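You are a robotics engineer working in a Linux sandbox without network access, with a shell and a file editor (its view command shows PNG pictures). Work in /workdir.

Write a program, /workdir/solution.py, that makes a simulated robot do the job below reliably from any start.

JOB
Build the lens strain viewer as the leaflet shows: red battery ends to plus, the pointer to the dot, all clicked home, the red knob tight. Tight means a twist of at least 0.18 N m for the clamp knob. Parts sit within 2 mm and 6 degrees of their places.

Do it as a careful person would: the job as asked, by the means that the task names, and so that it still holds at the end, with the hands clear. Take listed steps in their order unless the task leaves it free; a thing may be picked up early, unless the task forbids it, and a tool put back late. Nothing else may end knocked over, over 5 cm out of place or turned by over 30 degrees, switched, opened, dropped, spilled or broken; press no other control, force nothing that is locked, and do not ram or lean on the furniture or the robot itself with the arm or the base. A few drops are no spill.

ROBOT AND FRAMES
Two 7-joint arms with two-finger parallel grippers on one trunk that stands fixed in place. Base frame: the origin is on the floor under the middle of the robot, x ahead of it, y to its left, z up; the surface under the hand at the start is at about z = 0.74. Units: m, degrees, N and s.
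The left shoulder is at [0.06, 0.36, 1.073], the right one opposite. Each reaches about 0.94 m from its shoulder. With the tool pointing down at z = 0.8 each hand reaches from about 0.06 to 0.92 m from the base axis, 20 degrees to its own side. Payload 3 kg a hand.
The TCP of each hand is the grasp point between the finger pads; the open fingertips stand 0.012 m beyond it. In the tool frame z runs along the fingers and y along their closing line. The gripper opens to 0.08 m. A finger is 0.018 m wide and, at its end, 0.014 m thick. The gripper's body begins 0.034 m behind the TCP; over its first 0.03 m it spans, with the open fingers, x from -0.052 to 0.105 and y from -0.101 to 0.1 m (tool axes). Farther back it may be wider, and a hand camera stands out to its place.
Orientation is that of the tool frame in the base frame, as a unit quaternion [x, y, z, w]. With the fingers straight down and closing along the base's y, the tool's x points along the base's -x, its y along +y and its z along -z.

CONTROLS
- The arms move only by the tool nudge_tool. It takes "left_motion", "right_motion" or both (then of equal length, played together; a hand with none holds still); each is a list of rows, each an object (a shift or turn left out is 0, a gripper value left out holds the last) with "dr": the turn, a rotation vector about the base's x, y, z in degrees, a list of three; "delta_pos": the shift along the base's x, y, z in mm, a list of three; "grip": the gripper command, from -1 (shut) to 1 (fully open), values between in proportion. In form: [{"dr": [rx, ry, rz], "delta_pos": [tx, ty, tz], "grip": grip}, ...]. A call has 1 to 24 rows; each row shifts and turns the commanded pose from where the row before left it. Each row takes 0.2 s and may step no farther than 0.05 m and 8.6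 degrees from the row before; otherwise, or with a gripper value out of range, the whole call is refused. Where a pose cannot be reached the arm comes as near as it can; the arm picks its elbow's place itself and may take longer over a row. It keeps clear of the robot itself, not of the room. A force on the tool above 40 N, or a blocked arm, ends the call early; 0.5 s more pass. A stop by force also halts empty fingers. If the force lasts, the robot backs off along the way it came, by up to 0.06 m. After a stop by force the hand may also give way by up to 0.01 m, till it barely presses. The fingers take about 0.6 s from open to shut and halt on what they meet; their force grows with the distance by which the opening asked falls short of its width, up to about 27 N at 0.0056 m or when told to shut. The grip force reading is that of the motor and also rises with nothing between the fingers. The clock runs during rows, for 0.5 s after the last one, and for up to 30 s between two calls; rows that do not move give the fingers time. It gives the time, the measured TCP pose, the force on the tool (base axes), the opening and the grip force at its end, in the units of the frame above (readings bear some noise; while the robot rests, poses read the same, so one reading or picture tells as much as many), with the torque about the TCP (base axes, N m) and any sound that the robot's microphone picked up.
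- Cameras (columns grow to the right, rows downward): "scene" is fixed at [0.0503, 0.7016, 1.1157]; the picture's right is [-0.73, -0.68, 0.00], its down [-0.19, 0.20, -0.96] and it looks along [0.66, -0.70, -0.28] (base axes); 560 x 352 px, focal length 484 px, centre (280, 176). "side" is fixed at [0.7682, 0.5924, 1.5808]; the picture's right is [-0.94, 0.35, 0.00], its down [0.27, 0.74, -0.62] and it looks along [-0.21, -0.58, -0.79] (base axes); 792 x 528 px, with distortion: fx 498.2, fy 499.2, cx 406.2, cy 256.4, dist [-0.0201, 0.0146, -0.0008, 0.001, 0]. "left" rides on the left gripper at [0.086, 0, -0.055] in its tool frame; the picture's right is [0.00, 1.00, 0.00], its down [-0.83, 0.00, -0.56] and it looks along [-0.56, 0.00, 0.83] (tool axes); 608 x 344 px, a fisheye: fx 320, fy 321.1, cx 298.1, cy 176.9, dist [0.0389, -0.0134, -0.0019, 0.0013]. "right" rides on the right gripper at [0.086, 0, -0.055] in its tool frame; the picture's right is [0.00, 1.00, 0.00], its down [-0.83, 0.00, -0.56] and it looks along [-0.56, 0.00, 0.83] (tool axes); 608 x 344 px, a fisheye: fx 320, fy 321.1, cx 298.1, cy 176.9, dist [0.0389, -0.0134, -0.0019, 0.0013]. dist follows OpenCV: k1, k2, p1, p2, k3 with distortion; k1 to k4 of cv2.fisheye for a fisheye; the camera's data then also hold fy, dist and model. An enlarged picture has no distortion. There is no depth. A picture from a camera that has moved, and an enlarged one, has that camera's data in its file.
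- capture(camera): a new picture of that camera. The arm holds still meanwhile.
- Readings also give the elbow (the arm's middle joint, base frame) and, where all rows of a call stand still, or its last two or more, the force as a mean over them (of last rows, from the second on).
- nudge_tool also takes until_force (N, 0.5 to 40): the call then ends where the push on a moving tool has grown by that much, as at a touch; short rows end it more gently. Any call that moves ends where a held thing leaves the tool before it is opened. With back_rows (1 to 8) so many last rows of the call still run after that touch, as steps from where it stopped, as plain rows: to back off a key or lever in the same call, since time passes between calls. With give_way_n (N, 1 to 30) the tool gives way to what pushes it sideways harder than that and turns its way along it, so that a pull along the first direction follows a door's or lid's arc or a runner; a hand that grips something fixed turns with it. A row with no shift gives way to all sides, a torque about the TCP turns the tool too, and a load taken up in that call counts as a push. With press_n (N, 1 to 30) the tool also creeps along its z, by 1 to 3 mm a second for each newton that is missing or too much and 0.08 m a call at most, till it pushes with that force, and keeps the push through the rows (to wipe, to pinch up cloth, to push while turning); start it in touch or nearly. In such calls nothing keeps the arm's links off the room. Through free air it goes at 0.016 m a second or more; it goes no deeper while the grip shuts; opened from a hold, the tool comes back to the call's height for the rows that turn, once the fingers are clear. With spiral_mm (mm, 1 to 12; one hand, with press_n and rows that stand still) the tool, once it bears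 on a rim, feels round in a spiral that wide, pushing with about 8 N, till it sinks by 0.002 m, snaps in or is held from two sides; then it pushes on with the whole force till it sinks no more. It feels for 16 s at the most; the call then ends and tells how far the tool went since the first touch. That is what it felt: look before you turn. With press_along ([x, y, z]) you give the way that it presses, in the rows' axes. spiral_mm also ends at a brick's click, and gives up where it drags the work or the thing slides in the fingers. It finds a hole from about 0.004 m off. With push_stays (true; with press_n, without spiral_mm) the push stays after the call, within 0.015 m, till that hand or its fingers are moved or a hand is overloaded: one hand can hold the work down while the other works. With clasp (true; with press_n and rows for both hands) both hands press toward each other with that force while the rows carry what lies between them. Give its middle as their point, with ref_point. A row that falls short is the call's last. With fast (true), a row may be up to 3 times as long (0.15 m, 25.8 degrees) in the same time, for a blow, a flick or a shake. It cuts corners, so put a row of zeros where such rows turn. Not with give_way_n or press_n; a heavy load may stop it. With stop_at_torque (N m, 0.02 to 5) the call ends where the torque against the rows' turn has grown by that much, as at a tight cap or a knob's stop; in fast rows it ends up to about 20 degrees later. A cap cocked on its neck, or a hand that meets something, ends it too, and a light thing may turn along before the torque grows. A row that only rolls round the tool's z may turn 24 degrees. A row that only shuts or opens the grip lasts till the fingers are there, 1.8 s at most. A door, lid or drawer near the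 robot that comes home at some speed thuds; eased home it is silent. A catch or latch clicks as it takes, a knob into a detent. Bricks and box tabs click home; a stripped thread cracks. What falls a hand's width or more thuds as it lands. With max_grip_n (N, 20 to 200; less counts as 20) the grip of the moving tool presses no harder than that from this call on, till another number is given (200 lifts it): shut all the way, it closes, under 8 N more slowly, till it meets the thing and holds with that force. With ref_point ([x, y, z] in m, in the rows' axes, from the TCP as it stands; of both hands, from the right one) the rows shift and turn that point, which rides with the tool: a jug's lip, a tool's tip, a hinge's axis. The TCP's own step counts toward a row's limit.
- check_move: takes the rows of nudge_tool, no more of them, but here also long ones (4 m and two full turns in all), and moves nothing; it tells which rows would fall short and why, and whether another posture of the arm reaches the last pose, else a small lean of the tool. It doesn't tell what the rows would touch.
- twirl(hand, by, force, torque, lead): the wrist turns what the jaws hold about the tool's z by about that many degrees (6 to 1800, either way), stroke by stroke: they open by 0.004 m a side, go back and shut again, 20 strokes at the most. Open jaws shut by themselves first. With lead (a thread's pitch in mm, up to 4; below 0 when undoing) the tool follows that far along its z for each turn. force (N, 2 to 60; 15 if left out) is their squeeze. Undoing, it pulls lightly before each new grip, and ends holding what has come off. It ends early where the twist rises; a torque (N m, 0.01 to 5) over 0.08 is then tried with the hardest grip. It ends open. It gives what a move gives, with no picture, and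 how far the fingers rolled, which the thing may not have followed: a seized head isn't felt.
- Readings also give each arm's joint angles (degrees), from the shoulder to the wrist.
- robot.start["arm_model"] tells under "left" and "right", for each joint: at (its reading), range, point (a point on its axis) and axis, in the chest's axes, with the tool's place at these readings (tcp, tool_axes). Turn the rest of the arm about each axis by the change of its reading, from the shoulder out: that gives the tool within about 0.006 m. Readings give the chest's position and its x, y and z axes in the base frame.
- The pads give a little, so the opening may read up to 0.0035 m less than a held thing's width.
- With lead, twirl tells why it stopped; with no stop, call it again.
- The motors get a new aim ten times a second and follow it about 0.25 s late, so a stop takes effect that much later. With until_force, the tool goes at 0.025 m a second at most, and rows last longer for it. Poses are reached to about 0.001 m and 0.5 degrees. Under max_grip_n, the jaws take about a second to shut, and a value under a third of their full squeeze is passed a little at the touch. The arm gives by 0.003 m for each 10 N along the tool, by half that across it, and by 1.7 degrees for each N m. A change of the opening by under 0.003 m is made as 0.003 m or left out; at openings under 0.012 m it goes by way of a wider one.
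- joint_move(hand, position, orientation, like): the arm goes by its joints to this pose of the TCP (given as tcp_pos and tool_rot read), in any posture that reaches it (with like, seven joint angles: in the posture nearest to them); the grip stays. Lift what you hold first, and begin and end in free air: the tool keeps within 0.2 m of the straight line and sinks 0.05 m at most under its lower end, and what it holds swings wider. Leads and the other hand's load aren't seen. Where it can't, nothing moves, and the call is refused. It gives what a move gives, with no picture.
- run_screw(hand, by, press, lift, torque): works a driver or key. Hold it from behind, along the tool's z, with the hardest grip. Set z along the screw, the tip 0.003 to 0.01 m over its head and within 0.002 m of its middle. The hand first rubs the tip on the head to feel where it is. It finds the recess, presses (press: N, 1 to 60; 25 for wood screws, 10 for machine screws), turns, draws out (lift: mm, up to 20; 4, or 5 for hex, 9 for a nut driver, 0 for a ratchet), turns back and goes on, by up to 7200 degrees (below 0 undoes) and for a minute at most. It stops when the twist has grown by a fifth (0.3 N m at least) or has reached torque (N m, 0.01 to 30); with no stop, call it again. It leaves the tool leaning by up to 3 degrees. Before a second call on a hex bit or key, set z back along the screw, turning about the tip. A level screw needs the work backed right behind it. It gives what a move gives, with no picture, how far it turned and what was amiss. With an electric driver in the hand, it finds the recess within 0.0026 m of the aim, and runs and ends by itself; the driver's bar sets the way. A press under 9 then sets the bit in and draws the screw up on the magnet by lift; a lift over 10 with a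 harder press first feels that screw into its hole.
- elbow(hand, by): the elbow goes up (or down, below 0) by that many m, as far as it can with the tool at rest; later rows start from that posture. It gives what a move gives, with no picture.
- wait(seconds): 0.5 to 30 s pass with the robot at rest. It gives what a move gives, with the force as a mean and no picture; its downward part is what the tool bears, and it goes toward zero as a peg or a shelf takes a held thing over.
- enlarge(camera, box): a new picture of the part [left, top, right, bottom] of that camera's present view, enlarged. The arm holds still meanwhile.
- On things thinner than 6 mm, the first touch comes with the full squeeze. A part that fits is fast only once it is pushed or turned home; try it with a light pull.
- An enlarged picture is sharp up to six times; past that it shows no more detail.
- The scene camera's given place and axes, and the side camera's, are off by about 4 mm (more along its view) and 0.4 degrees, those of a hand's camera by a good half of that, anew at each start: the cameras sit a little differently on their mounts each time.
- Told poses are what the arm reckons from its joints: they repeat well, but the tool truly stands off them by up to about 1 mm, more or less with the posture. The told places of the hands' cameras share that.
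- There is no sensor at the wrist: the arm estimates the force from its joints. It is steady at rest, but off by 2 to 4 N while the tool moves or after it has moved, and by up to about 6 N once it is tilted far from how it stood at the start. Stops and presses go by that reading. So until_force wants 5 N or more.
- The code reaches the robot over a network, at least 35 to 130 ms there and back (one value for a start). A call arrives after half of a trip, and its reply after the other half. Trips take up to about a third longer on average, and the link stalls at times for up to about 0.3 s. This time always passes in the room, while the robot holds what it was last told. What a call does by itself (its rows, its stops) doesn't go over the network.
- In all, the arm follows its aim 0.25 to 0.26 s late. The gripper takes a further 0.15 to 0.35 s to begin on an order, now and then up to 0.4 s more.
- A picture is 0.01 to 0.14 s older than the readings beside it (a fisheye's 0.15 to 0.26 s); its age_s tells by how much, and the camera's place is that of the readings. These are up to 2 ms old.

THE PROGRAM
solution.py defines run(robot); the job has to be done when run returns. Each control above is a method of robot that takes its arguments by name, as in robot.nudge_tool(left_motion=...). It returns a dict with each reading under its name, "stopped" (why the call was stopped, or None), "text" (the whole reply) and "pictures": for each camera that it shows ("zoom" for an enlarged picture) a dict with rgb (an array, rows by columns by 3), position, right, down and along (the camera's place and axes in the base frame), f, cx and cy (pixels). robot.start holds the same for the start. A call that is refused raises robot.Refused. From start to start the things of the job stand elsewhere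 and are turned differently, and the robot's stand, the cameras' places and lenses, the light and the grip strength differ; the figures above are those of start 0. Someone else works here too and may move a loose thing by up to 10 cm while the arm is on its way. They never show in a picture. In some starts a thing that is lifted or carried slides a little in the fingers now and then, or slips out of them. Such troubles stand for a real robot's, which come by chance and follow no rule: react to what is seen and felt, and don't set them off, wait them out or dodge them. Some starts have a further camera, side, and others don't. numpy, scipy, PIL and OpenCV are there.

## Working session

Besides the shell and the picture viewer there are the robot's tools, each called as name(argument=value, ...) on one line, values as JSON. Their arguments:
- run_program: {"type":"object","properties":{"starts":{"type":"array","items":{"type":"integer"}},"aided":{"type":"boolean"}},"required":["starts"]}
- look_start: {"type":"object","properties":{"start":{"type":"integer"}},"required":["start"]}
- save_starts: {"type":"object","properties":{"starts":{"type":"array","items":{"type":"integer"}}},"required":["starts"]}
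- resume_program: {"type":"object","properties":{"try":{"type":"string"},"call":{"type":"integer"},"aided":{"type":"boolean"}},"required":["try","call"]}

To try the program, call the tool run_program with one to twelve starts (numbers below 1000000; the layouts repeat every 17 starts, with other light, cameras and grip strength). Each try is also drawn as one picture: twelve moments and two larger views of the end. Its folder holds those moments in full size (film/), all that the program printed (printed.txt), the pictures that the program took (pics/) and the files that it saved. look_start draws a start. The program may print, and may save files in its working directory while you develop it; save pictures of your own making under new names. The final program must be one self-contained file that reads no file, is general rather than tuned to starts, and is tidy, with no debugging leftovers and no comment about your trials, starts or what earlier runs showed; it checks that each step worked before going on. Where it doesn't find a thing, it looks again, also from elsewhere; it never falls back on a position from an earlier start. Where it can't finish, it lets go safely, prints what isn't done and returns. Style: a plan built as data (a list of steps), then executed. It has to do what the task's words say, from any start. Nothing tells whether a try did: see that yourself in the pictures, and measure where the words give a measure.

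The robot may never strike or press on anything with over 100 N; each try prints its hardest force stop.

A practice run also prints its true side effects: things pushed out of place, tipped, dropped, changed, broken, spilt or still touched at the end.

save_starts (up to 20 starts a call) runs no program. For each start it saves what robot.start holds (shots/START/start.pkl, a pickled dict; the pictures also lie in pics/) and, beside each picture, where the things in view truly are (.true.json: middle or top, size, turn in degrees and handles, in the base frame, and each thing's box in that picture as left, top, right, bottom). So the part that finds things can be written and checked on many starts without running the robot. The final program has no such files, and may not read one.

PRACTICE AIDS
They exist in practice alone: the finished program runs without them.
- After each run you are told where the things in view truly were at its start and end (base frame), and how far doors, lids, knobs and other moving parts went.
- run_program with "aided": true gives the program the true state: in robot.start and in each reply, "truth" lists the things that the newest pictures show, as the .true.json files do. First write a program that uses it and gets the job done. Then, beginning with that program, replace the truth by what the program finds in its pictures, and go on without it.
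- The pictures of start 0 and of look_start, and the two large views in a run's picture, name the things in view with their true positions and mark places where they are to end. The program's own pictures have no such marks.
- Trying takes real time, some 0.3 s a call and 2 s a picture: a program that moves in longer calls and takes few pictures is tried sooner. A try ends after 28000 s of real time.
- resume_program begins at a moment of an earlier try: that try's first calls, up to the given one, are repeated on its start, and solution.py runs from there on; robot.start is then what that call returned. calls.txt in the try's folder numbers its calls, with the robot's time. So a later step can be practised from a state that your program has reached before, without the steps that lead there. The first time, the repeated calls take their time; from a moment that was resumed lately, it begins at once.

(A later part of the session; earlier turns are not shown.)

```bash
cd /workdir && cat src/k_build.py
```

```text
# ---------------------------------------------------------------- handling the parts

class Builder(Scout):
    """Carries out the steps of the plan."""

    def __init__(self, robot):
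        super().__init__(robot)
        self.fast = set()

    def seat(self, step):
        return self.room.place(step.on) @ step.seat

    def build(self, step):
        """Does a step, and starts it again after a trouble; tells whether it is done."""
        self.room.tried = []
        for _ in range(8):
            try:
                if self.room.area is None:
                    self.survey()
                arm, hold = self.fetch(step)
                self.insert(arm, step, inverse(self.seat(step)) @ hold.goal)
                return True
            except Trouble as trouble:
                print(f"{step.part}: {trouble}")
                for arm in self.arms:
                    self.free_hand(arm)
                if isinstance(trouble, Lost):
                    break
        return False

    def free_hand(self, arm):
        """Lifts a hand clear and sets down what it holds: on a free spot, or failing that right below."""
        for way_out in (self.put_aside, self.put_below):
            if arm.load and not arm.holds:
                self.last_seen[arm.load.name], arm.load = arm.tool[:3, 3], None
            try:
                return way_out(arm)
            except Trouble as trouble:
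                print(f"while freeing the {arm.side} hand: {trouble}")

    def put_aside(self, arm):
        if arm not in self.parked:
            arm.aim = arm.tool
            arm.feel(35 * Z, 15, 5)
        if arm.load:
            errand = Freeing(self.room, arm, arm.load.name, arm.tool[:3, 3])
            goal = errand.goal(inverse(arm.load.T), arm.load.width, -1)[1]
            if goal is None:
                raise Trouble("there is no free spot")
            self.set_down(arm, goal)

    def put_below(self, arm):
        if arm.load:
            arm.feel((TABLE_HEIGHT - arm.tool[2, 3]) * Z, 8, 5)
            self.let_go(arm)

    # ---- taking a part

    def fetch(self, step):
        """Takes a part with a grip that can build it in. Where it lies badly, it is first set down better."""
        for moves in range(5):
            if any(arm.load for arm in self.arms):
                raise Lost("a hand is not free")
            views = self.locate(step.part)
            errand, hold = self.choose(step, moves)
            self.pick(errand, hold, views)
            if isinstance(errand, Building):
                return errand.arm, hold
            self.set_down(errand.arm, hold.goal)
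        raise Trouble("it does not come to lie so that it can be built in")

    def choose(self, step, moves):
        """The errand to do next with a part, and the hold for it."""
        room, name, seat = self.room, step.part, self.seat(step)
        point = room.middle(name)
        leans = (0, 0) if step.finish == "screw" else (24 if moves < 3 else 48, 48)
        errands = []
        for arm in self.arms_for(point):
            errands += [Building(room, arm, name, seat, leans[0]), Moving(room, arm, name, point),
                        Building(room, arm, name, seat, leans[1])]
        if kind_of(name).shape is LAMP and not self.heading_known:
            errands = [errand for errand in errands if not isinstance(errand, Building)]
        errands += [Freeing(room, arm, name, point) for arm in self.arms_for(point)]
        for margin, errand in product((1, -0.3), errands):
            hold = choose_hold(errand, margin)
            if hold:
                room.tried.append(room.place(name) @ hold.grip)
                return errand, hold
        raise Trouble("no hand can get at it")

    def pick(self, errand, hold, views):
        room, arm, name = self.room, errand.arm, errand.name
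        shape, T = room.things[name]
        way = way_in(T @ hold.grip)
        arm.open_to(hold.opening)
        self.go(arm, shift(*-40 * way) @ T @ hold.grip)
        view = arm.look(room.middle(name), shape.reach + 12)
        check, match = (fit(shape, T, each, (1.5, 0.8, 0.4), (2, 2, 2, 3, 3, 3), others=room.bodies(name))
                        for each in ([view], [view, *views]))
        if check.share < 0.45:
            raise Trouble("it is no longer where it was")
        tool = match.T @ hold.grip
        arm.trim(shift(*-40 * way) @ tool, 0.4)
        if arm.feel(40 * way, 8, 4):
            if (tool[:3, 3] - arm.tool[:3, 3]) @ way > 3:
                arm.feel(-40 * way, 15, 5)
                self.survey()
                raise Trouble("the hand met something on its way down")
            arm.slide(-0.8 * way)
        arm.open_to(0)
        arm.rest()
        if not (6 if isinstance(errand, Freeing) else hold.width - 4.5) < arm.gap < hold.width + 2:
            arm.open_to(hold.opening)
            raise Trouble("the fingers did not close on it as planned")
        del room.things[name]
        arm.load = Load(name, shape, inverse(hold.grip), arm.gap + 0.7)
        if arm.feel(25 * Z, 14, 4):
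            self.let_go(arm)
            raise Trouble("it does not come free")

    def sight_load(self, arm):
        """Measures how the part lies in the fingers; tells whether that worked."""
        load, kind = arm.load, kind_of(arm.load.name)
        view = arm.look(apply(arm.tool @ load.T, load.shape.middle), load.shape.reach + 10)

        def fitted(start):
            return fit(load.shape, start, [view], (2.5, 1.5, 0.8, 0.4), (2, 0.4, 2, 0.7, 5, 1), riding=[view.tool],
                       others=self.room.bodies())

        match = fitted(load.T)
        if match.share < 0.75:
            slips = [shift(x, 0, z + 6) @ turn(Y, a) @ shift(z=-6)
                     for x, z, a in product((-5, 0, 5), (-3, 0, 4, 8), (-24, -12, 0, 12, 24))]
            match = max([match] + [fitted(slip @ load.T) for slip in slips], key=lambda m: m.surplus)
        if match.share < 0.55:
            return False
        T = keyed([view], kind, view.tool @ match.T, []) if kind.shape is DIMMER else None
        spin = 0 if T is None else heading((inverse(view.tool @ match.T) @ T)[:3, 0])
        arm.load = load._replace(T=match.T @ turn(Z, spin if abs(spin) > 3 else 0.3 * spin))
        return True

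    def let_go(self, arm):
        """Opens the fingers as far as there is space, records the part and lifts the hand off it."""
        load, tool = arm.load, arm.tool
        opening = load.width + next((play for play in (16, 12, 8, 5) if self.room.hand_space(tool, load.width + play) > 2), 3.5)
        arm.load = None
        arm.open_to(opening)
        arm.rest(3)
        self.room.things[load.name] = (load.shape, tool @ load.T)
        arm.aim = arm.tool
        arm.feel(32 * Z, 12, 5)

    def set_down(self, arm, goal):
        self.go(arm, shift(z=22) @ goal @ inverse(arm.load.T))
        self.sight_load(arm)
        tool = shift(z=22) @ goal @ inverse(arm.load.T)
        if self.room.hand_space(shift(z=-21) @ tool, arm.gap) > 0:
            arm.move([tool], 5)
        if arm.feel(-34 * Z, 6):
            arm.slide(0.5 * Z)
        self.let_go(arm)

    # ---- building it in

    def insert(self, arm, step, spin):
        """Puts the held part into its seat, turned by `spin` about its own z."""
        self.approach(arm, step, spin)
        keyed_part = step.finish == "click" and kind_of(step.part).round and step.seat[2, 2] > 0.9
        for attempt, twisted in enumerate((0, 0, 9, -9, 18, -18) if keyed_part else (0, 0, 0, 0)):
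            goal = self.sight_seat(arm, step, spin) @ turn(Z, twisted)
            clicks = self.link.clicks
            if self.lower(arm, step, goal, feeling=attempt > 0):
                done = {"click": self.click_in, "rest": self.rest_in, "screw": self.screw_on}[step.finish]
                if done(arm, step, goal, clicks):
                    return self.confirm(arm, step, goal)
            self.draw_out(arm, step, goal)
        raise Trouble("it does not go into its seat")

    def draw_out(self, arm, step, goal):
        """Lifts the part off its seat again, and makes sure that nothing comes along with it."""
        arm.aim = arm.tool
        arm.feel((step.entry + 10 - self.height(arm, goal)) * Z, 15, 3)
        if not self.sight_support(arm, step):
            self.put_below(arm)
            raise Trouble(f"the {step.on} did not stay in its place")

    def approach(self, arm, step, spin):
        """Brings the part high over its seat and makes sure of the housing from there."""
        for _ in range(3):
            self.go(arm, shift(z=step.entry + 60) @ self.seat(step) @ spin @ inverse(arm.load.T))
            view = arm.look(self.room.place("housing")[:3, 3], 125)
            held = (arm.load.shape, view.tool @ arm.load.T)
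            if self.fit_housing([view], [held]):
                if step.on == "filter arm":
                    self.fit_swivel(view, held)
                return
            self.seek_housing(arm)
        raise Trouble("the housing does not show under the hand")

    def fit_swivel(self, view, held):
        """Measures how far the knob has dragged the filter arm round, within its play on the column."""
        T, others = self.room.place("filter arm"), [*self.room.bodies("filter arm"), held]
        matches = [fit(ARM, T @ turn(Z, a), [view], (2.5, 1.5, 0.8, 0.4), (0.5, 0.5, 0.5, 0.02, 0.02, 3), others=others)
                   for a in (0, -3, 3)]
        self.room.correct("filter arm", max(matches, key=lambda match: match.share).T)

    def sight_seat(self, arm, step, spin):
        """Holds the part just over its seat, looks at both, and gives the pose at which the part is to end."""
        room = self.room
        for _ in range(3):
            before = arm.load.T
            tool = self.seat(step) @ spin @ inverse(before)
            if room.hand_space(tool, arm.gap) < -1 or room.posture(arm, tool) is None \
                    or (step.finish == "screw" and angle(tool[:3, 2], -Z) > 3):
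                raise Trouble("the hand can't bring it home with this grip")
            height = next(h for h in np.arange(step.entry + 12, 200, 3) if room.load_space(arm, shift(z=h) @ tool) > 10)
            if arm.follow([shift(z=height) @ tool], 8, until_force=10):
                raise Trouble("something is in the way over its seat")
            arm.rest(1)
            if not self.sight_load(arm):
                raise Trouble("it does not show well in the fingers")
            distance, turned = apart(before, arm.load.T)
            if distance > 5 or turned > 6:
                continue
            if self.sight_support(arm, step):
                return self.seat(step) @ spin
            self.approach(arm, step, spin)
        raise Trouble(f"the {step.on} does not show well under it")

    def sight_support(self, arm, step):
        """Measures anew the thing that is to take the held part; tells whether it shows about where it was."""
        view = arm.look(self.seat(step)[:3, 3], 90)
        shape, T = self.room.things[step.on]
        match = fit(shape, T, [view], (2.5, 1.5, 0.8, 0.4), (2, 2, 0.5, 0.02, 0.02, 1),
                    others=[*self.room.bodies(step.on), (arm.load.shape, view.tool @ arm.load.T)])
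        if match.share > 0.5:
            self.room.correct(step.on, match.T)
        return match.share > 0.5

    @staticmethod
    def height(arm, goal):
        """How far the held part is above its goal."""
        return (arm.tool @ arm.load.T)[2, 3] - goal[2, 3]

    def lower(self, arm, step, goal, feeling):
        """Lowers the part till it touches; tells whether its seat has taken it."""
        above = shift(z=step.entry + 2.5) @ goal @ inverse(arm.load.T)
        if arm.follow([above], 3, until_force=8):
            return False
        arm.trim(above, free=Z)
        arm.feel(-(step.entry + 4) * Z)
        if feeling and self.height(arm, goal) > step.bite:
            arm.nudge([STILL] * 4, press_n=9, spiral_mm=3, press_along=[0, 0, -1])
            arm.aim = arm.tool
        return self.height(arm, goal) <= step.bite

    def click_in(self, arm, step, goal, clicks):
        """Pushes the part till it clicks: held in the fingers, and failing that with the fingertips on its top."""
        def clicked():
            return self.link.clicks > clicks

        if not arm.press(clicked) and self.sight_load(arm) and self.height(arm, goal) > 4.5:
            return False
        self.let_go(arm)
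        if not clicked():
            shape, T = self.room.things[step.part]
            top = np.r_[self.room.middle(step.part)[:2], apply(T, shape.points)[:, 2].max()]
            arm.open_to(0)
            arm.move([frame(top + 30 * Z, -Z, arm.tool[:3, 0])], 10)
            arm.feel(-24 * Z)
            arm.press(clicked)
            arm.feel(32 * Z, 12, 5)
        if clicked():
            self.fast.add(step.part)
        else:
            print(f"{step.part}: pressed in fully, but no click was heard")
        return True

    def rest_in(self, arm, step, goal, clicks):
        if not arm.press(lambda: self.height(arm, goal) < 1.2):
            return False
        self.let_go(arm)
        return True

    def screw_on(self, arm, step, goal, clicks):
        """Runs the knob down its thread till the twist rises with the knob at its seat's height."""
        load, arm.load = arm.load, None
        self.fast.add(step.part)
        self.room.things[step.part] = (load.shape, goal)
        tight = False
        for _ in range(6):
            reply = self.link.call("twirl", hand=arm.side, by=900, force=15, torque=KNOB_TORQUE, lead=THREAD_PITCH)
            arm.aim = arm.tool
            tight = "torque asked" in str(reply["stopped"]) and (arm.tool @ load.T)[2, 3] - goal[2, 3] < 1.5
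            if tight:
                break
        arm.feel(32 * Z, 12, 5)
        if not tight:
            raise Lost("it does not come tight")
        return True

    def confirm(self, arm, step, goal):
        """Makes sure by pictures that the part sits where it should, and records it as built in."""
        room, shape = self.room, kind_of(step.part).shape

        def sits(views, goal):
            match = fit(shape, goal, views, (2.5, 1.5, 0.8, 0.4), (2, 2, 2, 3, 3, 3), others=room.bodies(step.part))
            distance, tilt = (4, 9) if step.part in self.fast else (2.5, 5)
            return match.share > 0.5 and apart(match.T, goal)[0] < distance and angle(match.T[:3, 2], goal[:3, 2]) < tilt

        point = apply(goal, shape.middle)
        if not sits([arm.look(point, shape.reach + 15)], goal):
            views = list(self.look_round(arm, point, 200, 110, 2, step.part))
            self.fit_housing(views)
            if not sits(views, self.seat(step)):
                raise (Lost if step.part in self.fast else Trouble)("it does not sit in its seat")
        room.things[step.part] = (shape, self.seat(step))
        room.built.append(step.part)
```

```bash
cd /workdir && cat src/j_scout.py src/l_plan.py src/i_grip.py
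```

```text
# ---------------------------------------------------------------- looking round

# Big parts come first, so that a small one of the same colour is not taken for a piece of them.
SEARCH_ORDER = ("column", "filter arm", "cover", "battery 1", "battery 2", "eyepiece", "teal ring", "yellow ring",
                "diffuser cup", "clamp knob", "lamp", "dimmer knob")


class Scout:
    """Moves the arms, one at a time, and keeps the record of the room up to date with their cameras."""

    def __init__(self, robot):
        self.link, self.room = Link(robot), Room()
        self.arms = [Arm(self.link, side) for side in ("left", "right")]
        self.parked, self.calibrated = set(), set()
        self.last_seen, self.heading_known = {}, False

    def travel(self, arm, goal):
        first, last, ends = self.room.route(arm, goal)
        if apart(first, arm.aim)[0] > 0.5:
            arm.move([first], 25)
        stages = int(np.abs(ends[1] - ends[0])[:6].max() / 60) + 1
        for joints in np.linspace(*ends, stages + 1)[1:-1]:
            arm.swing(joints, arm.chain.forward(joints)[0])
        arm.swing(ends[1], last)
        if apart(last, goal)[0] > 0.5:
            arm.move([goal], 5, until_force=12)
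        arm.rest(1)

    def park(self, *but):
        for arm in self.arms:
            if arm not in but and arm not in self.parked:
                self.travel(arm, upright((450, 380 * arm.out, 1200)))
                self.parked.add(arm)

    def go(self, arm, goal):
        self.park(arm)
        self.parked.discard(arm)
        self.travel(arm, goal)

    def arms_for(self, point):
        """The arms, first the one on whose side of the housing the point lies."""
        return self.arms if point[1] > self.room.place("housing")[1, 3] else self.arms[::-1]

    def look_round(self, arm, point, distance, radius, count, *but, **options):
        """Gives views of a point from different sides, one after the other."""
        for tool in self.room.vantages(arm, point, distance, count, *but, **options):
            self.go(arm, tool)
            yield arm.look(point, radius)

    def look_from_above(self, arm, point, yaw, pitch):
        """A wide view of the table round a point, or None if the arm can't get there."""
        tool = looking_at(point, 400, yaw * arm.out, pitch)
        if self.room.posture(arm, tool) is None or self.room.hand_space(tool, 80) < 13:
            return None
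        self.go(arm, tool)
        return arm.look(point, 270)

    def fit_housing(self, views, hiding=()):
        """Moves the housing's record onto views that show it about where it was; tells whether they do."""
        match = fit_about(HOUSING, self.room.place("housing"), views, 5, 0.8, (5, 3, 1.5, 0.8, 0.4),
                          (5, 5, 0.05, 0.01, 0.01, 3), others=[*self.room.bodies("housing"), *hiding])
        if match.share > 0.55:
            self.room.put_housing(match.T)
        return match.share > 0.55

    def calibrate(self, arm, views):
        """Works out how the camera sits on its mount, and the housing's pose, from views of the housing."""
        housing = self.room.place("housing")
        matches = [(view, fit_about(HOUSING, housing, [view], 6, 0.85, (8, 5, 3, 1.5, 0.8, 0.5))) for view in views]
        matches = [(view, match) for view, match in matches if match.share > 0.72]
        if len(matches) < 3:
            return False

        def placed(x):
            return housing @ shift(*x[6:9]) @ turn(Z, x[9])

        def misses(x):
            each = [untwist(inverse(placed(x)) @ view.T @ twist(x[:6]) @ inverse(view.T) @ match.T) for view, match in matches]
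            return np.r_[(each / np.array([0.3, 0.3, 0.3, 0.1, 0.1, 0.07])).ravel(),
                         x[:6] / [2, 2, 2.5, 0.25, 0.25, 0.25], x[8] / 0.5]

        x = least_squares(misses, np.zeros(10)).x
        arm.mount = twist(x[:6])
        self.calibrated.add(arm)
        self.room.put_housing(placed(x))
        return True

    def seek_housing(self, arm):
        """Finds the housing anew, from afar and then from close by; gives the wide view."""
        for x, yaw in ((600, -60), (540, -100), (660, -30), (600, -140)):
            view = self.look_from_above(arm, np.array([x, 0, TABLE_HEIGHT + 20]), yaw, 5)
            T = view and find_housing([view], self.room.riders())
            if T is None:
                continue
            self.room.put_housing(T)
            if arm in self.calibrated:
                if self.fit_housing(list(self.look_round(arm, T[:3, 3], 230, 125, 2, "housing"))):
                    return view
            elif self.calibrate(arm, list(self.look_round(arm, T[:3, 3], 210, 125, 4, "housing"))):
                view.T = view.T @ arm.mount
                return view
        raise Trouble("the housing is not in sight")

    def survey(self, turned=0):
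        """Looks over the whole table and records anew all that is loose."""
        room, views = self.room, []
        for arm, board, shape in zip(self.arms, ("left board", "right board"), (LEFT_BOARD, RIGHT_BOARD)):
            views.append(self.seek_housing(arm))
            side = shift(*room.place("housing")[:3, 3] + (-10, 290 * arm.out, -18))
            wide = [self.look_from_above(arm, side[:3, 3], yaw + turned, pitch) for yaw, pitch in ((0, 8), (-90, 18), (-180, 18))]
            wide = [view for view in wide if view]
            T = find_board(wide, shape, room.place(board) if board in room.things else shift(-25, 0, -8) @ side)
            if T is not None:
                room.things[board] = (shape, T)
            views += wide
        if "leaflet" not in room.things:
            T = find_leaflet(views, room.place("housing") @ shift(200, 0, -38))
            room.things.update({} if T is None else {"leaflet": (LEAFLET, T)})
            room.area = table_outline(views)
        loose = [name for name in SEARCH_ORDER if name not in room.built]
        for name in loose:
            room.things.pop(name, None)
        for heights in ([20], [48, 75]):
            for name in loose:
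                if name not in room.things:
                    self.spot(name, views, heights)

    def spot(self, name, views, heights):
        """Seeks a part in wide views, with its middle at about these heights over the table, and records it.

        The tall column counts as standing in its holder unless it is seen elsewhere, so that the arms keep off there.
        """
        room, kind = self.room, kind_of(name)
        match = None
        if kind.shape is COLUMN and "left board" in room.things:
            held = room.place("left board") @ shift(70, -80, 2.3)
            match = fit_about(COLUMN, held, views, 3, 0.6, (2, 1, 0.6), (2, 2, 1, 0.5, 0.5, 1), others=room.bodies())
        for height in heights:
            if match is None or match.share < 0.45:
                match = seek(views, kind, room.bodies(), sites(views, kind, room.bodies(), room.area, height)) or match
        if match:
            room.things[name] = (kind.shape, match.T)

    def look_about(self, name):
        """Seeks a part round the place where it was last seen."""
        if name in self.last_seen:
            point = np.r_[self.last_seen[name][:2], TABLE_HEIGHT + 20]
            views = list(self.look_round(self.arms_for(point)[0], point, 310, 170, 3, pitches=(14, 0, 26)))
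            self.spot(name, views, [20, 48, 75])

    def inspect(self, name):
        """Fits a loose part from close by; gives the views, or None if it is not where the record has it."""
        room, kind = self.room, kind_of(name)
        point, views, bodies = room.middle(name), [], room.bodies(name)
        upright_lamp = kind.shape is LAMP and room.place(name)[2, 2] > 0.5
        self.last_seen[name] = point
        for arm in self.arms_for(point):
            for view in self.look_round(arm, point, 150 + 1.2 * kind.shape.reach, kind.shape.reach + 25, 4 - len(views),
                                        name, pitches=(-36, -28, -20, -5) if upright_lamp else (0, -14, 16)):
                views.append(view)
                if len(views) < 2:
                    continue
                match = settle(views, kind, [room.place(name)], bodies)
                if match.share < 0.8:
                    match = max(match, seek(views, kind, bodies, [point]) or match, key=lambda m: m.surplus)
                if match.share < 0.4:
                    del room.things[name]
                    return None
                T = self.key(views, kind, match.T, bodies)
                room.things[name] = (kind.shape, match.T if T is None else T)
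                self.heading_known = T is not None
                if match.share > (0.75, 0.65, 0.5)[len(views) - 2] and (self.heading_known or len(views) == 4):
                    return views
        del room.things[name]
        return None

    def key(self, views, kind, T, bodies):
        """The pose of a loose part, turned as its pointer or its pins lie; None if that can't be told."""
        if kind.shape is LAMP and "right board" in self.room.things:
            holder = self.room.place("right board") @ shift(-85, 85, 8)
            if apart(holder, T)[0] < 4 and T[2, 2] > 0.98:
                return frame(T[:3, 3], T[:3, 2], holder[:3, 0])
        return keyed(views, kind, T, bodies) if T[2, 2] > 0.4 else T

    def locate(self, name):
        """Makes sure of a loose part's pose, with ever wider searches; gives close views of it."""
        for search in (lambda: None, lambda: self.look_about(name), self.survey, lambda: self.survey(-40)):
            search()
            views = name in self.room.things and self.inspect(name)
            if views:
                return views
        raise Lost(f"the {name} is nowhere in sight")


# ---------------------------------------------------------------- the plan, in the leaflet's order

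KNOB_TORQUE = 0.27  # N m, with a margin over the 0.18 asked for, since the wrist's reading is rough
THREAD_PITCH = 1.0

# on: the thing that takes the part. seat: the part's pose in that thing's frame. entry: how far over the seat the two
# begin to fit closely. bite: from how far over the seat the part is surely guided. finish: how it goes home.
Step = namedtuple("Step", "part on seat entry bite finish")
PLAN = [
    Step("battery 1", "housing", frame((-37, -28.5, -12.5), -Y), 19.5, 7.5, "click"),
    Step("battery 2", "housing", frame((-37, 28.5, -12.5), -Y), 19.5, 7.5, "click"),
    Step("cover", "housing", shift(-37, 0, -3.3) @ turn(Z, 90), 3.3, 2.4, "click"),
    Step("dimmer knob", "housing", shift(33, -66, -0.3) @ turn(Z, 180), 9, 6, "click"),
    Step("lamp", "housing", shift(31, 0, 7.6), 7.8, 6.7, "click"),
    Step("diffuser cup", "housing", shift(31), 7.7, 5, "rest"),
    Step("teal ring", "diffuser cup", shift(z=19), 9, 6, "rest"),
    Step("column", "housing", shift(31, 68, -16.4), 16.4, 12, "click"),
    Step("filter arm", "column", shift(z=96.2) @ turn(Z, -90), 23, 18, "rest"),
    Step("clamp knob", "column", shift(z=120.2), 15, 10, "screw"),
    Step("yellow ring", "filter arm", shift(68, 0, 2), 8, 5, "rest"),
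    Step("eyepiece", "yellow ring", shift(z=12), 7, 4, "rest"),
]


def run(robot):
    builder = Builder(robot)
    for number, step in enumerate(PLAN):
        if not builder.build(step):
            print("Not done:", ", ".join(left.part for left in PLAN[number:]))
            break
        print(f"{step.part}: built in")
    try:
        builder.park()
    except Trouble as trouble:
        print(f"The hands are not back at rest: {trouble}")


# ---------------------------------------------------------------- choosing a grip

# The tool in the part's frame, the opening on the part and on the way to it, and where the part is to go.
Hold = namedtuple("Hold", "grip width opening goal price")
LEANS = {lean: turn(Y, 180 + lean) for lean in range(-180, 180, 6)}


def way_in(tool):
    """The direction, as near to straight down as can be, in which the open fingers pass a part."""
    return unit(-Z + tool[:3, 1] * tool[2, 1])


def awkward(arm, tool):
    """A small price for turning the hand away from the middle of its range."""
    return abs(wrap(heading(tool[:3, 1]) - 90 + 45 * arm.out)) / 30


def true_grips(kind, T):
    """Gives (price, grasp, lean, grip) for the grips across a part's axis at which the fingers point down."""
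    level = turn(Z, heading(T[2, :2]) if kind.round and np.hypot(*T[2, :2]) > 0.06 else 0)
    for spin, (lean, leaning) in product(np.arange(0, 360, kind.spin), LEANS.items()):
        axes = level @ turn(Z, spin) @ leaning
        tool = T @ axes
        if tool[2, 2] < -0.55 and abs(tool[2, 1]) < 0.45:
            price = 0.2 * angle(tool[:3, 2], -Z) + 40 * abs(tool[2, 1])
            for grasp, (back, more) in product(kind.grasps, ((0, 0), (1.5, 7), (3, 18))):
                grip = pose(apply(level, grasp.point) - (grasp.depth + back) * axes[:3, 2], axes[:3, :3])
                yield price + grasp.price + more, grasp, lean, grip


def rough_grips(shape, T):
    """Gives (price, width, grip) for grips on a part from any side, where the fingers meet it on nearly opposite points."""
    middle, points = apply(T, shape.middle), apply(T, shape.points)
    for yaw, pitch, aside, depth in product(range(0, 360, 8), (0, 20, -20, 40), (0, 3, -3, 6, -6), (5, 8)):
        tool = upright(middle, yaw, pitch) @ shift(aside, 0, -depth)
        between = apply(inverse(tool), points)
        between = between[(np.abs(between[:, 0]) < 9) & (np.abs(between[:, 2] - 3) < 9)]
        if len(between) > 20 and np.ptp(between[:, 1]) < 72:
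            low, high = between[:, 1].min(), between[:, 1].max()
            left, right = (between[np.abs(between[:, 1] - end) < 0.7].mean(0) for end in (low, high))
            price = 0.3 * abs(pitch) + 3 * abs(aside) + 2 * (depth - 5) + angle(right - left, Y)
            yield price, high - low, inverse(T) @ tool @ shift(y=(low + high) / 2)


def opening_for(room, arm, name, grip, width, margin):
    """The widest handy opening with which the hand can come to a grip, and a price for the lack of space; or None."""
    shape, T = room.things[name]
    tool = T @ grip
    if room.hand_space(tool, width, name) < margin or shape.distance(apply(grip, PALM.points)).min() < 2:
        return None
    way = [shift(*-back * way_in(tool)) @ tool for back in (0, 3, 14, 26, 40)]
    for play, price in ((9, 0), (6, 5), (4, 12), (2.5, 25)):
        opening = min(80, width + 2 * play)
        if all(room.hand_space(each, opening, name) > margin for each in way) \
                and shape.distance(apply(grip, finger_points(opening))).min() > 1:
            reached = all(room.posture(arm, each) is not None for each in (way[0], way[-1])) \
                and room.open_above(way[-1], opening, name)
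            return (opening, price + 6 * max(0, 3.5 - room.hand_space(way[1], opening, name))) if reached else None
    return None


def choose_hold(errand, margin):
    """The cheapest hold with which an errand can be done, or None. Tool poses that were tried before cost more."""
    room, arm, name = errand.room, errand.arm, errand.name

    def extra(tool):
        return awkward(arm, tool) + 30 * sum(d < 12 and a < 14 for d, a in (apart(tool, other) for other in room.tried))

    options = [(price + extra(room.place(name) @ grip), width, grip) for price, width, grip in errand.grips() if price < np.inf]
    best = Hold(None, None, None, None, np.inf)
    for price, width, grip in sorted(options, key=lambda option: option[0]):
        if price >= best.price:
            break
        way = opening_for(room, arm, name, grip, width, margin)
        if way:
            opening, tight = way
            more, goal = errand.goal(grip, width, margin, best.price - price - tight)
            if goal is not None:
                best = Hold(grip, width, opening, goal, price + tight + more)
    return best if best.price < np.inf else None


class Errand:
    """What an arm is to do with a part. It puts a price on each grasp, and on each pose at which the part may end."""
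    margin = 1.0

    def __init__(self, room, arm, name):
        self.room, self.arm, self.name, self.kind = room, arm, name, kind_of(name)
        self.known = {}

    def grips(self):
        """Gives (price, width, grip) for each grip that may serve."""
        for price, grasp, lean, grip in true_grips(self.kind, self.room.place(self.name)):
            yield price + self.price(grasp, lean), grasp.width, grip

    def fits(self, tool, width, margin):
        """Whether the arm can come down to this pose and let go there."""
        key = (tool.round(1) + 0.0).tobytes(), margin
            self.known[key] = self.room.hand_space(tool, width + 5, self.name) > min(margin, self.margin) \
                and all(self.room.posture(self.arm, shift(z=up) @ tool) is not None for up in (0, 70)) \
                and self.room.open_above(tool, width + 5, self.name)

    def goal(self, grip, width, margin, budget=np.inf):
        """The price and the pose of the cheapest end that the hand can reach with this grip."""
        for price, T in sorted(self.goals(grip), key=lambda goal: goal[0]) if budget > 0 else ():
            if price < budget and self.fits(T @ grip, width, margin) and self.leads_on(T):
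                return price, T
        return np.inf, None

    def leads_on(self, T):
        return True


class Building(Errand):
    """The errand of taking a part to its seat, with the tool leaning by so much at most."""
    margin = 0.3

    def __init__(self, room, arm, name, seat, lean):
        super().__init__(room, arm, name)
        self.seat, self.lean = seat, lean

    def price(self, grasp, lean):
        tilt = angle(self.seat[:3, 2], Z)
        lean = min(abs(wrap(lean - tilt)), abs(wrap(lean + tilt)))
        return 0.8 * lean if grasp.price < 20 and lean < self.lean + 1 else np.inf

    def goals(self, grip):
        seat = self.seat if self.kind.period else self.seat @ turn(Z, -heading(grip[:3, 1]))
        for a in np.arange(0, 360, self.kind.period or 15):
            tool = seat @ turn(Z, a) @ grip
            if abs(tool[2, 1]) < 0.02 and tool[2, 2] < -0.5:
                yield awkward(self.arm, tool), seat @ turn(Z, a)


class Moving(Errand):
    """The errand of setting a part down on a free spot near a point, so that it can be taken better from there."""

    def __init__(self, room, arm, name, near):
        super().__init__(room, arm, name)
        self.spots = free_spots(room, arm, name, near)

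    def pitches(self, lean):
        """Gives (price, pitch) for the tool at which the part comes down on, or nearly on, a side that it rests on."""
        return [(70 * rank + 2 * abs(off), pitch) for rank, tilt in enumerate(self.kind.rests) for off in range(-18, 19, 6)
                for pitch in {wrap(lean + tilt + off), wrap(lean - tilt + off)} if -55 < pitch < 43]

    def price(self, grasp, lean):
        return min(self.pitches(lean), default=[np.inf])[0]

    def leads_on(self, T):
        """Whether a part that is to stand upright could be stood up from this pose."""
        if self.kind.rests[0] or T[2, 2] > 0.5:
            return True
        tool = upright(apply(T, self.kind.shape.middle) + 6 * Z, heading(T[:3, 2]), 48)
        return self.room.hand_space(tool, 60, self.name) > 1 and self.room.open_above(tool, 60, self.name) \
            and all(self.room.posture(self.arm, shift(z=up) @ tool) is not None for up in (0, 40))

    def attitudes(self, grip):
        """Gives (further price, pitch) for the tool as it sets the part down."""
        lean = round(heading((-grip[2, 2], grip[2, 0])))
        return [(price - self.price(None, lean), pitch) for price, pitch in self.pitches(lean)]

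    def goals(self, grip):
        for (price, pitch), yaw in product(self.attitudes(grip), range(0, 360, 45)):
            T = upright((0, 0, 0), yaw, pitch) @ inverse(grip)
            low = np.r_[apply(T, self.kind.shape.middle)[:2], apply(T, self.kind.shape.points)[:, 2].min()]
            for rank, spot in enumerate(self.spots):
                yield price + 3 * rank + awkward(self.arm, T @ grip), shift(*spot - low) @ T


class Freeing(Moving):
    """The errand of taking a hemmed-in part with whatever grip there is space for, and setting it down as it lay."""

    def __init__(self, room, arm, name, near):
        super().__init__(room, arm, name, near)
        fresh = [spot for spot in self.spots if all(np.linalg.norm(spot - tool[:3, 3]) > 50 for tool in room.tried)]
        self.spots = fresh or self.spots

    def grips(self):
        return rough_grips(self.kind.shape, self.room.place(self.name))

    def attitudes(self, grip):
        tool = self.room.place(self.name) @ grip if self.name in self.room.things else self.arm.tool
        return [(0, heading((-tool[2, 2], tool[2, 0])))]

    def leads_on(self, T):
        return True


def free_spots(room, arm, name, near):
    """Flat spots for a part near a point, with space round them, and away from tall things that would cramp the hand."""
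    shape = kind_of(name).shape
    spots = grid(*(np.arange(a, b, 20.0) for a, b in zip(room.area.min(0), room.area.max(0))), [TABLE_HEIGHT])
    reach = np.linalg.norm(spots[:, :2] - arm.chain.points[0, :2], axis=1)
    spots = spots[(reach > 400) & (reach < 680)]
    space = np.array([cv2.pointPolygonTest(room.area, (float(x), float(y)), True) - 20 for x, y, _ in spots])
    for board, place in (body for body in room.bodies() if body[0] in (LEFT_BOARD, RIGHT_BOARD)):
        inside = 125 - np.abs(apply(inverse(place), spots)[:, :2]).max(1)
        spots[inside > 0, 2] = place[2, 3]
        space = np.minimum(space, np.abs(inside) + 15)
    points = np.concatenate([apply(place, other.points) for other, place in room.bodies(name)])
    low, tall = (KDTree(np.r_[points[points[:, 2] > TABLE_HEIGHT + height, :2], [(0, 0)]]).query(spots[:, :2])[0]
                 for height in (13, 55))
    space = np.minimum(space, low) - shape.reach
    headroom = np.minimum(tall + 50, np.minimum(spots[:, 1] - room.area[:, 1].min(), room.area[:, 1].max() - spots[:, 1]))
    worth = np.minimum(space, 50) + 0.4 * np.minimum(headroom, 190) - 0.06 * np.linalg.norm(spots - near, axis=1)
    chosen = []
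    for k in np.argsort(-worth):
        if space[k] > 10 and len(chosen) < 5 and all(np.linalg.norm(spots[k] - c) > 70 for c in chosen):
            chosen.append(spots[k])
    return chosen
```

```bash
cd /workdir && cat src/f_find.py src/e_kinds.py
```

```text
# ---------------------------------------------------------------- finding things in pictures

def grid(xs, ys, zs):
    return np.stack(np.meshgrid(xs, ys, zs, indexing="ij"), -1).reshape(-1, 3)


def outline(half_x, half_y, z, count=6):
    """Points on a level rectangle."""
    points = grid(np.linspace(-half_x, half_x, count), np.linspace(-half_y, half_y, count), [z])
    return points[(np.abs(points[:, :2]) > (half_x - 1, half_y - 1)).any(1)]


def sweep(views, probes, around, spans, turned):
    """Seeks the level pose near `around` at which the probes, (colour, sign, points), agree best with the views."""
    def agreement(places, yaw):
        total = 0
        for colour, sign, points in probes:
            points = places[:, None] + apply(turn(Z, yaw), points)
            hits = sum(view.read((2 * view.colours()[colour] - 1) * view.colours()["seen"], points) for view in views)
            seen = sum(view.read(view.colours()["seen"], points) for view in views)
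            total = total + sign * (hits / (seen + 0.2)).mean(1)
        return total / len(probes)

    place, yaw = around[:3, 3], heading(around[:3, 0])
    for spans, turned, step, turn_step in ((spans, turned, 10, 6), ((9, 9), 6, 2, 1.5)):
        places = place + grid(*(np.arange(-span, span + 1, step) for span in spans), [0])
        yaws = yaw + np.arange(-turned, turned + 0.1, turn_step)
        scores = np.array([agreement(places, each) for each in yaws])
        k, j = np.unravel_index(scores.argmax(), scores.shape)
        place, yaw = places[j], yaws[k]
    return shift(*place) @ turn(Z, yaw), scores.max()


def likeness(view, kind, bodies, site=None):
    """A map that is 1 on the part's colours, -1 on the ground, and 0 where known bodies leave the matter open."""
    maps = view.colours()
    own = np.max([maps[colour] for colour in kind.colours], 0)
    ground = np.max([maps[colour] for colour in {"table", "wood", "white"} - kind.colours], 0)
    blind = view.cover(bodies, kind.colours | {"print"})
    if site is not None:
        around = site + np.r_[outline(kind.shape.reach / 2, kind.shape.reach / 2, 0, 3), np.zeros((1, 3))]
        standing = [body for body in bodies if body[0] not in (LEFT_BOARD, RIGHT_BOARD)]
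        blind |= view.cover([body for body in standing if not in_sight(around, view.eye, [body], -2).all()])
    seen = maps["seen"] * (1 - cv2.dilate(blind, np.ones((5, 5), np.uint8)))
    return (own - ground) * seen, seen


def sites(views, kind, bodies, area, height, count=4):
    """The places at a height over a polygon of the table where most of the part's colour lies."""
    low, step = area.min(0) - 20, 3
    xs, ys = (np.arange(a, b, step) for a, b in zip(low, area.max(0) + 20))
    ground = grid(xs, ys, [TABLE_HEIGHT + height]).reshape(len(xs), len(ys), 3)
    own, seen = 0, 0
    for view in views:
        like, open_to_view = likeness(view, kind, bodies)
        own, seen = own + view.read(np.maximum(like, 0), ground), seen + view.read(open_to_view, ground)
    inside = cv2.fillConvexPoly(np.zeros(own.shape, np.uint8), ((area - low) / step)[:, ::-1].astype(np.int32), 1)
    own = (own / (seen + 0.5)) ** 2 * cv2.dilate(inside, np.ones((7, 7), np.uint8))
    spread = kind.shape.reach / 2 / step
    density = cv2.GaussianBlur(own, (0, 0), spread) - 0.7 * cv2.GaussianBlur(own, (0, 0), 2 * spread)
    peaks = (density == cv2.dilate(density, np.ones((7, 7), np.uint8))) & (density > 0.01)
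    return ground[peaks][np.argsort(-density[peaks])[:count]]


class Window:
    """A view's likeness map round a site, redrawn on a plane that faces the camera, to try outlines on."""

    def __init__(self, view, kind, bodies, site, leeway):
        self.kind, self.eye, self.plane = kind, view.eye, frame(site, site - view.eye)
        self.pitch = kind.shape.reach / 22
        self.half, self.slack = 30, int(np.ceil(1.5 * leeway / self.pitch))
        ticks = np.arange(-self.half - self.slack, self.half + self.slack + 1) * self.pitch
        points = apply(self.plane, grid(ticks, ticks, [0])).reshape(len(ticks), len(ticks), 3).swapaxes(0, 1)
        like, seen = likeness(view, kind, bodies, site)
        blur = max(0.4 * self.pitch * view.scale(site), 0.5)
        self.like = view.read(cv2.GaussianBlur(like, (0, 0), blur), points)
        self.weight = view.read(seen, points)[self.slack:-self.slack, self.slack:-self.slack].mean()

    def draw(self, canvas, points, value):
        p, eye = apply(inverse(self.plane), points), apply(inverse(self.plane), self.eye)
        pixels = p[:, :2] * eye[2] / (eye[2] - p[:, 2:]) / self.pitch + self.half
        cv2.fillConvexPoly(canvas, cv2.convexHull((pixels * 8).astype(np.int32)), value, cv2.LINE_8, 3)

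    def scores(self, T, shifts):
        """How well the part's outline at the pose fits, for each shift of that pose."""
        body = np.zeros((2 * self.half + 1,) * 2, np.float32)
        for colour, piece in self.kind.shape.pieces:
            if colour:
                self.draw(body, apply(T, piece), 1)
        body = cv2.blur(body, (2, 2), anchor=(0, 0)) * cv2.blur(body, (2, 2))
        template = 2 * body - cv2.dilate(body, np.ones((7, 7), np.uint8))
        for x, z, radius in self.kind.hollows:
            middle = apply(T, (x, 0, z))
            if ((self.eye - middle) @ T[:3, 2] > 0) == (z > 0):
                self.draw(template, apply(T, mark(disc(radius), x, 0, z)), 0)
        match = cv2.matchTemplate(self.like, template, cv2.TM_CCORR) / np.abs(template).sum()
        at = (shifts @ self.plane[:3, :2] / self.pitch + self.slack).astype(np.float32)
        return cv2.remap(match, at[None, :, 0], at[None, :, 1], cv2.INTER_LINEAR)[0]


def outlines_at(site, views, kind, bodies, leeway=14):
    """The poses near a site at which the part's outline fits the views, best first, with their scores."""
    windows = [Window(view, kind, bodies, site, leeway) for view in views if view.holds(view.project(site))]
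    windows = sorted((w for w in windows if w.weight > 0.3), key=lambda w: -w.weight)[:4]
    if not windows:
        return []
    weight = max(sum(w.weight for w in windows), 1.2)

    def best(axes, shifts):
        T = shift(*site) @ axes @ shift(*-kind.shape.middle)
        lowest = min(apply(T, piece)[:, 2].min() for _, piece in kind.shape.pieces) + shifts[:, 2]
        scores = sum(w.scores(T, shifts) for w in windows) / weight - 0.03 * np.maximum(TABLE_HEIGHT - 1 - lowest, 0)
        return scores.max(), axes, shifts[scores.argmax()]

    ticks = np.arange(-leeway, leeway + 1, 2.0)
    everywhere = grid(ticks, ticks, ticks)
    found = sorted((best(axes, everywhere) for axes in kind.poses), key=lambda f: -f[0])
    chosen = []
    for score, axes, by in found:
        alike = [angle(axes[:3, 2], other[:3, 2]) if kind.round else apart(axes, other)[1] for _, other, _ in chosen]
        if min(alike, default=180) > 30 and score > found[0][0] - 0.12 and len(chosen) < 4:
            chosen.append((score, axes, by))
    near, refined = grid(*[np.arange(-3, 3.1, 0.75)] * 3), []
    for _, axes, by in chosen:
        turns = grid((-6, 0, 6), (-6, 0, 6), [0] if kind.round else (-3, 0, 3))
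        score, axes, by = max((best(axes @ twist(np.r_[0, 0, 0, v]), by + near) for v in turns), key=lambda f: f[0])
        refined.append((shift(*site + by) @ axes @ shift(*-kind.shape.middle), score))
    return sorted(refined, key=lambda f: -f[1])


def stripe(views, T, z, bodies):
    """The heading and the contrast of the brightest radial stripe on a face of the dimmer knob; None if not in sight."""
    middle, out = apply(T, (0, 0, z)), T[:3, 2] * (1 if z else -1)
    views = [view for view in views if angle(view.eye - middle, out) < 82 and view.holds(view.project(middle), 20)
             and in_sight(middle[None] + out, view.eye, bodies + view.hand)[0]]
    if not views:
        return None

    def light(view, points):
        return view.sample(view.project(apply(T, points))).mean(2)

    along, across, headings = np.arange(3, 9.5, 0.5), np.arange(-3, 3.05, 0.1), np.arange(0, 360, 2.0)
    spokes = np.stack([apply(turn(Z, a), grid(along, [0], [z])) for a in headings])
    shine = np.mean([light(view, spokes) for view in views], 0)
    shine = np.quantile(shine - np.median(shine, 0), 0.3, axis=1)
    found = headings[cv2.GaussianBlur(np.tile(shine, 3), (0, 0), 3).ravel()[180:360].argmax()]
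    band = apply(turn(Z, found), grid(along, across, [z])).reshape(len(along), len(across), 3)
    slopes, strengths = [], []
    for view, side in product(views, (1, -1)):
        rise = side * np.gradient(light(view, band), axis=1)
        weights = np.maximum(rise - 0.6 * rise.max(1, keepdims=True), 1e-9)
        slopes.append(theilslopes(weights @ across / weights.sum(1), along)[0])
        strengths.append(rise.max(1).min() ** 2 + 1e-9)
    return found + np.degrees(np.arctan(np.average(slopes, weights=strengths))), shine.max()


def pins(views, T, bodies):
    """The heading of the lamp's pins, or None. They are measured against its body in each view on its own."""
    places = [fit(LAMP, T, [view], (1.2, 0.6, 0.4), (1, 1, 1, 0.1, 0.1, 0.1), others=bodies).T for view in views]
    best = max((fit(PINS, turn(Z, a), views, (1.2, 0.6, 0.4), (0.05, 0.05, 0.3, 0.1, 0.1, 10), others=[(LAMP, T), *bodies],
                    riding=places) for a in range(0, 180, 15)), key=lambda match: match.surplus)
    return heading(best.T[:3, 0]) if best.surplus > 8 else None


def keyed(views, kind, T, bodies):
    """The pose turned about its z so that the pointer or the pins lie as the views show; None if they don't show."""
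    spin = 0
    if kind.shape is DIMMER:
        found = stripe(views, T, 16.2, bodies)
        spin = found[0] if found and found[1] > 0.1 else None
    elif kind.shape is LAMP:
        spin = pins(views, T, bodies)
    return None if spin is None else T @ turn(Z, spin)


def paintwork(views, kind, T, bodies):
    """From -1 to 1, how well the colours on the part agree with the end of it that the pose has on top."""
    if kind.shape is DIMMER:
        faces = [(sign, stripe(views, T, z, bodies)) for sign, z in ((1, 16), (-1, 0))]
        return np.clip(sum(sign * (2 * ramp(face[1], 0.08, 0.2) - 1) for sign, face in faces if face), -1, 1)
    votes = [0.0]
    for solid in kind.shape.solids[:2] if len(kind.colours) > 1 else ():
        other, = kind.colours - {solid.colour}
        points = apply(T, solid.surface(2))
        for view in views:
            shown = points[in_sight(points, view.eye, [(kind.shape, T), *bodies, *view.hand], -0.1)]
            if len(shown) > 8:
                votes.append(view.read(view.colours()[solid.colour] - 3 * view.colours()[other], shown[None]).mean())
    return np.clip(np.mean(votes), -1, 1)


def settle(views, kind, starts, bodies, widths=(4, 2.5, 1.5, 0.8, 0.5)):
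    """Fits the part from each start and keeps the best fit; a round part is then tried end over end, too."""
    def fitted(T):
        return fit(kind.shape, T, views, widths, (6, 6, 6, 12, 12, 12), others=bodies)

    matches = sorted(map(fitted, starts), key=lambda m: -m.surplus)[:2]
    if kind.round:
        over = shift(*kind.shape.middle) @ turn(Y, 180) @ shift(*-kind.shape.middle)
        matches += [fitted(match.T @ over) for match in matches]
    most = max(abs(match.surplus) for match in matches) + 1e-6
    return max(matches, key=lambda m: m.surplus / most + 0.4 * paintwork(views, kind, m.T, bodies))


def seek(views, kind, bodies, places):
    """The best fit of the part at any of the places, or None."""
    middle, rated = kind.shape.middle, []
    for site in places:
        outlines = outlines_at(site, views, kind, bodies)
        if not outlines or outlines[0][1] < 0.25:
            continue
        there = shift(*apply(outlines[0][0], middle))
        tilts = [turn(Z, yaw) @ turn(Y, tilt) for tilt in (24, 50, 90) for yaw in range(0, 360, 60)]
        usual = [there @ turn(Y, kind.rests[0]) @ shift(*-middle)] * kind.round
        match = settle(views, kind, [T for T, _ in outlines] + usual, bodies)
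        if kind.round and match.share < 0.75 and outlines[0][1] > 0.5:
            match = settle(views, kind, [match.T] + [there @ tilt @ shift(*-middle) for tilt in tilts], bodies)
        rated.append((outlines[0][1] + match.share, match))
        if rated[-1][0] > 1.45:
            break
    score, match = max(rated, key=lambda r: r[0], default=(0, None))
    return match if score > 0.95 and match.share > 0.45 else None


HOUSING_PROBES = [("white", 1, outline(61, 80, 0)), ("white", -1, outline(86, 107, -38))]
BOARD_PROBES = [("wood", 1, outline(116, 116, 0, 8)), ("wood", -1, outline(137, 137, -12, 8))]
LEAFLET_PROBES = [("grey", 1, apply(turn(Y, 27), grid([0], np.linspace(-200, 200, 11), (8, 40)))),
                  ("table", 1, grid([-12], np.linspace(-200, 200, 11), [0])),
                  ("grey", 1, apply(turn(Y, 27), grid([0], (-203, 203), (8, 25, 45)))),
                  ("table", 1, grid((-5, 5), (-222, 222), [0]))]


def find_housing(views, riders):
    """The housing's pose, or None. The riders are the bodies built onto it, in its frame."""
    T, score = sweep(views, HOUSING_PROBES, shift(600, 0, TABLE_HEIGHT + 38), (260, 260), 90)
    matches = [fit_about(HOUSING, start, views, 6, 0.85, (8, 5, 3, 1.5), (9, 9, 4, 1, 1, 5),
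                         others=[(shape, start @ at) for shape, at in riders]) for start in (T, T @ turn(Z, 180))]
    best = max(matches, key=lambda match: match.share)
    level = shift(*best.T[:2, 3], TABLE_HEIGHT + 38) @ turn(Z, heading(best.T[:3, 0]))
    return level if score > 0.3 and best.share > 0.6 else None


def find_board(views, shape, around):
    T, score = sweep(views, BOARD_PROBES, around, (130, 130), 42)
    return fit_about(shape, T, views, 4, 0.66, (3, 1.5, 0.8), (9, 9, 0.1, 0.01, 0.01, 5)).T if score > 0.4 else None


def find_leaflet(views, around):
    T, score = sweep(views, LEAFLET_PROBES, around, (120, 220), 36)
    return T if score > 0.3 else None


def table_outline(views):
    """The convex outline of as much of the green table as the views show."""
    corners = []
    for view in views:
        green = cv2.erode(np.uint8(view.colours()["table"] * view.colours()["seen"] > 0.7), np.ones((9, 9), np.uint8))
        patches, _ = cv2.findContours(green, cv2.RETR_EXTERNAL, cv2.CHAIN_APPROX_SIMPLE)
        corners += [view.on_level(p[:, 0], TABLE_HEIGHT)[:, :2] for p in patches if cv2.contourArea(p) > 8000]
    return cv2.convexHull(np.concatenate(corners).astype(np.float32))[:, 0]


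# ---------------------------------------------------------------- what is known of each part beforehand

def facings(count):
    """Poses whose z axes cover the sphere, the upright ones first, each with a level y axis."""
    k = np.arange(count) + 0.5
    tilts, yaws = np.degrees(np.arccos(1 - 2 * k / count)), 137.508 * k
    return [np.eye(4), turn(Y, 180)] + [turn(Z, yaw) @ turn(Y, tilt) for yaw, tilt in zip(yaws, tilts)]


def spun(period, leans, step=8):
    """Poses of a flat or long thing, at any heading."""
    return [turn(Z, yaw) @ lean for lean in leans for yaw in np.arange(0, period, step)]


# The fingers close across a part's z axis, on a point that lies `depth` beyond the TCP.
# A grasp with a price under 20 may build the part in; the others serve only to move it.
Grasp = namedtuple("Grasp", "point width depth price")


def grasps(width, depth, prices):
    """Grasps on the axis, at the heights for which prices are given."""
    return [Grasp((0, 0, height), width, depth, price) for height, price in prices.items()]


@dataclass
class Kind:
    name: str
    shape: Shape
    poses: list            # how it may lie, for the search in the pictures
    grasps: list
    spin: float = 15       # the turn about z from one closing line to the next
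    period: float = 0      # the turn about z after which it fits its seat again; 0 for any
    rests: tuple = (0, 90)  # the tilts of z at which it can be set down, best first
    hollows: tuple = ()    # (x, z, radius) of openings, through which anything may show

    @property
    def round(self):
        return self.spin < 90

    @property
    def colours(self):
        return {solid.colour for solid in self.shape.solids} - {None}


ANY_WAY = facings(150)
FLAT = [np.eye(4), turn(X, 20), turn(X, -20), turn(Y, 12), turn(Y, -12), turn(X, 180)]
KINDS = {kind.name: kind for kind in (
    Kind("battery", BATTERY, spun(180, [turn(Y, tilt) for tilt in (90, 72, 108, 55, 125)]) + [np.eye(4)],
         grasps(14, 7.5, {0: 0, 4: 8, -4: 8, 10: 20, -10: 20, 17: 28, -17: 28}), rests=(90,)),
    Kind("cover", COVER, spun(180, FLAT, 6),
         [Grasp((x, 0, 13.5), 8, 6, abs(x)) for x in (0, -12, 12)], 180, 180, (0,)),
    Kind("dimmer knob", DIMMER, ANY_WAY, grasps(24, 6, {9: 0, 12: 8, 6: 20}), period=360),
    Kind("lamp", LAMP, ANY_WAY, grasps(26, 6, {8: 0, 10.5: 8, 4.5: 20}), period=180),
    Kind("diffuser cup", CUP, ANY_WAY, grasps(46, 6, {16: 0, 21: 8, 9: 20})),
    Kind("teal ring", TEAL, ANY_WAY, grasps(55, 6, {8: 0, 10.5: 8, 4: 20}), hollows=((0, 13, 20), (0, 0, 21))),
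    Kind("column", COLUMN, spun(90, [np.eye(4)]) + spun(360, [turn(Y, 88)], 5),
         grasps(10, 6, {107: 0}) + grasps(16, 6, {70: 15}), 90, 90, (90,)),
    Kind("filter arm", ARM, spun(360, FLAT[:3] + FLAT[5:]), grasps(25.2, 6, {17: 0}), 180, 360, (0,),
         ((68, 0, 22), (68, 10, 22))),
    Kind("clamp knob", CLAMP, ANY_WAY, grasps(28, 6, {10: 0, 12.5: 8, 7.5: 20})),
    Kind("yellow ring", YELLOW, ANY_WAY, grasps(52, 6, {15.5: 0, 17: 8, 11: 20}), hollows=((0, 19, 18), (0, 0, 18))),
    Kind("eyepiece", EYEPIECE, ANY_WAY, grasps(48, 3, {27.5: 0}) + grasps(44, 6, {14: 20}),
         hollows=((0, 19, 15), (0, 0, 14))))}


def kind_of(name):
    return KINDS[name.rstrip(" 12")]
```

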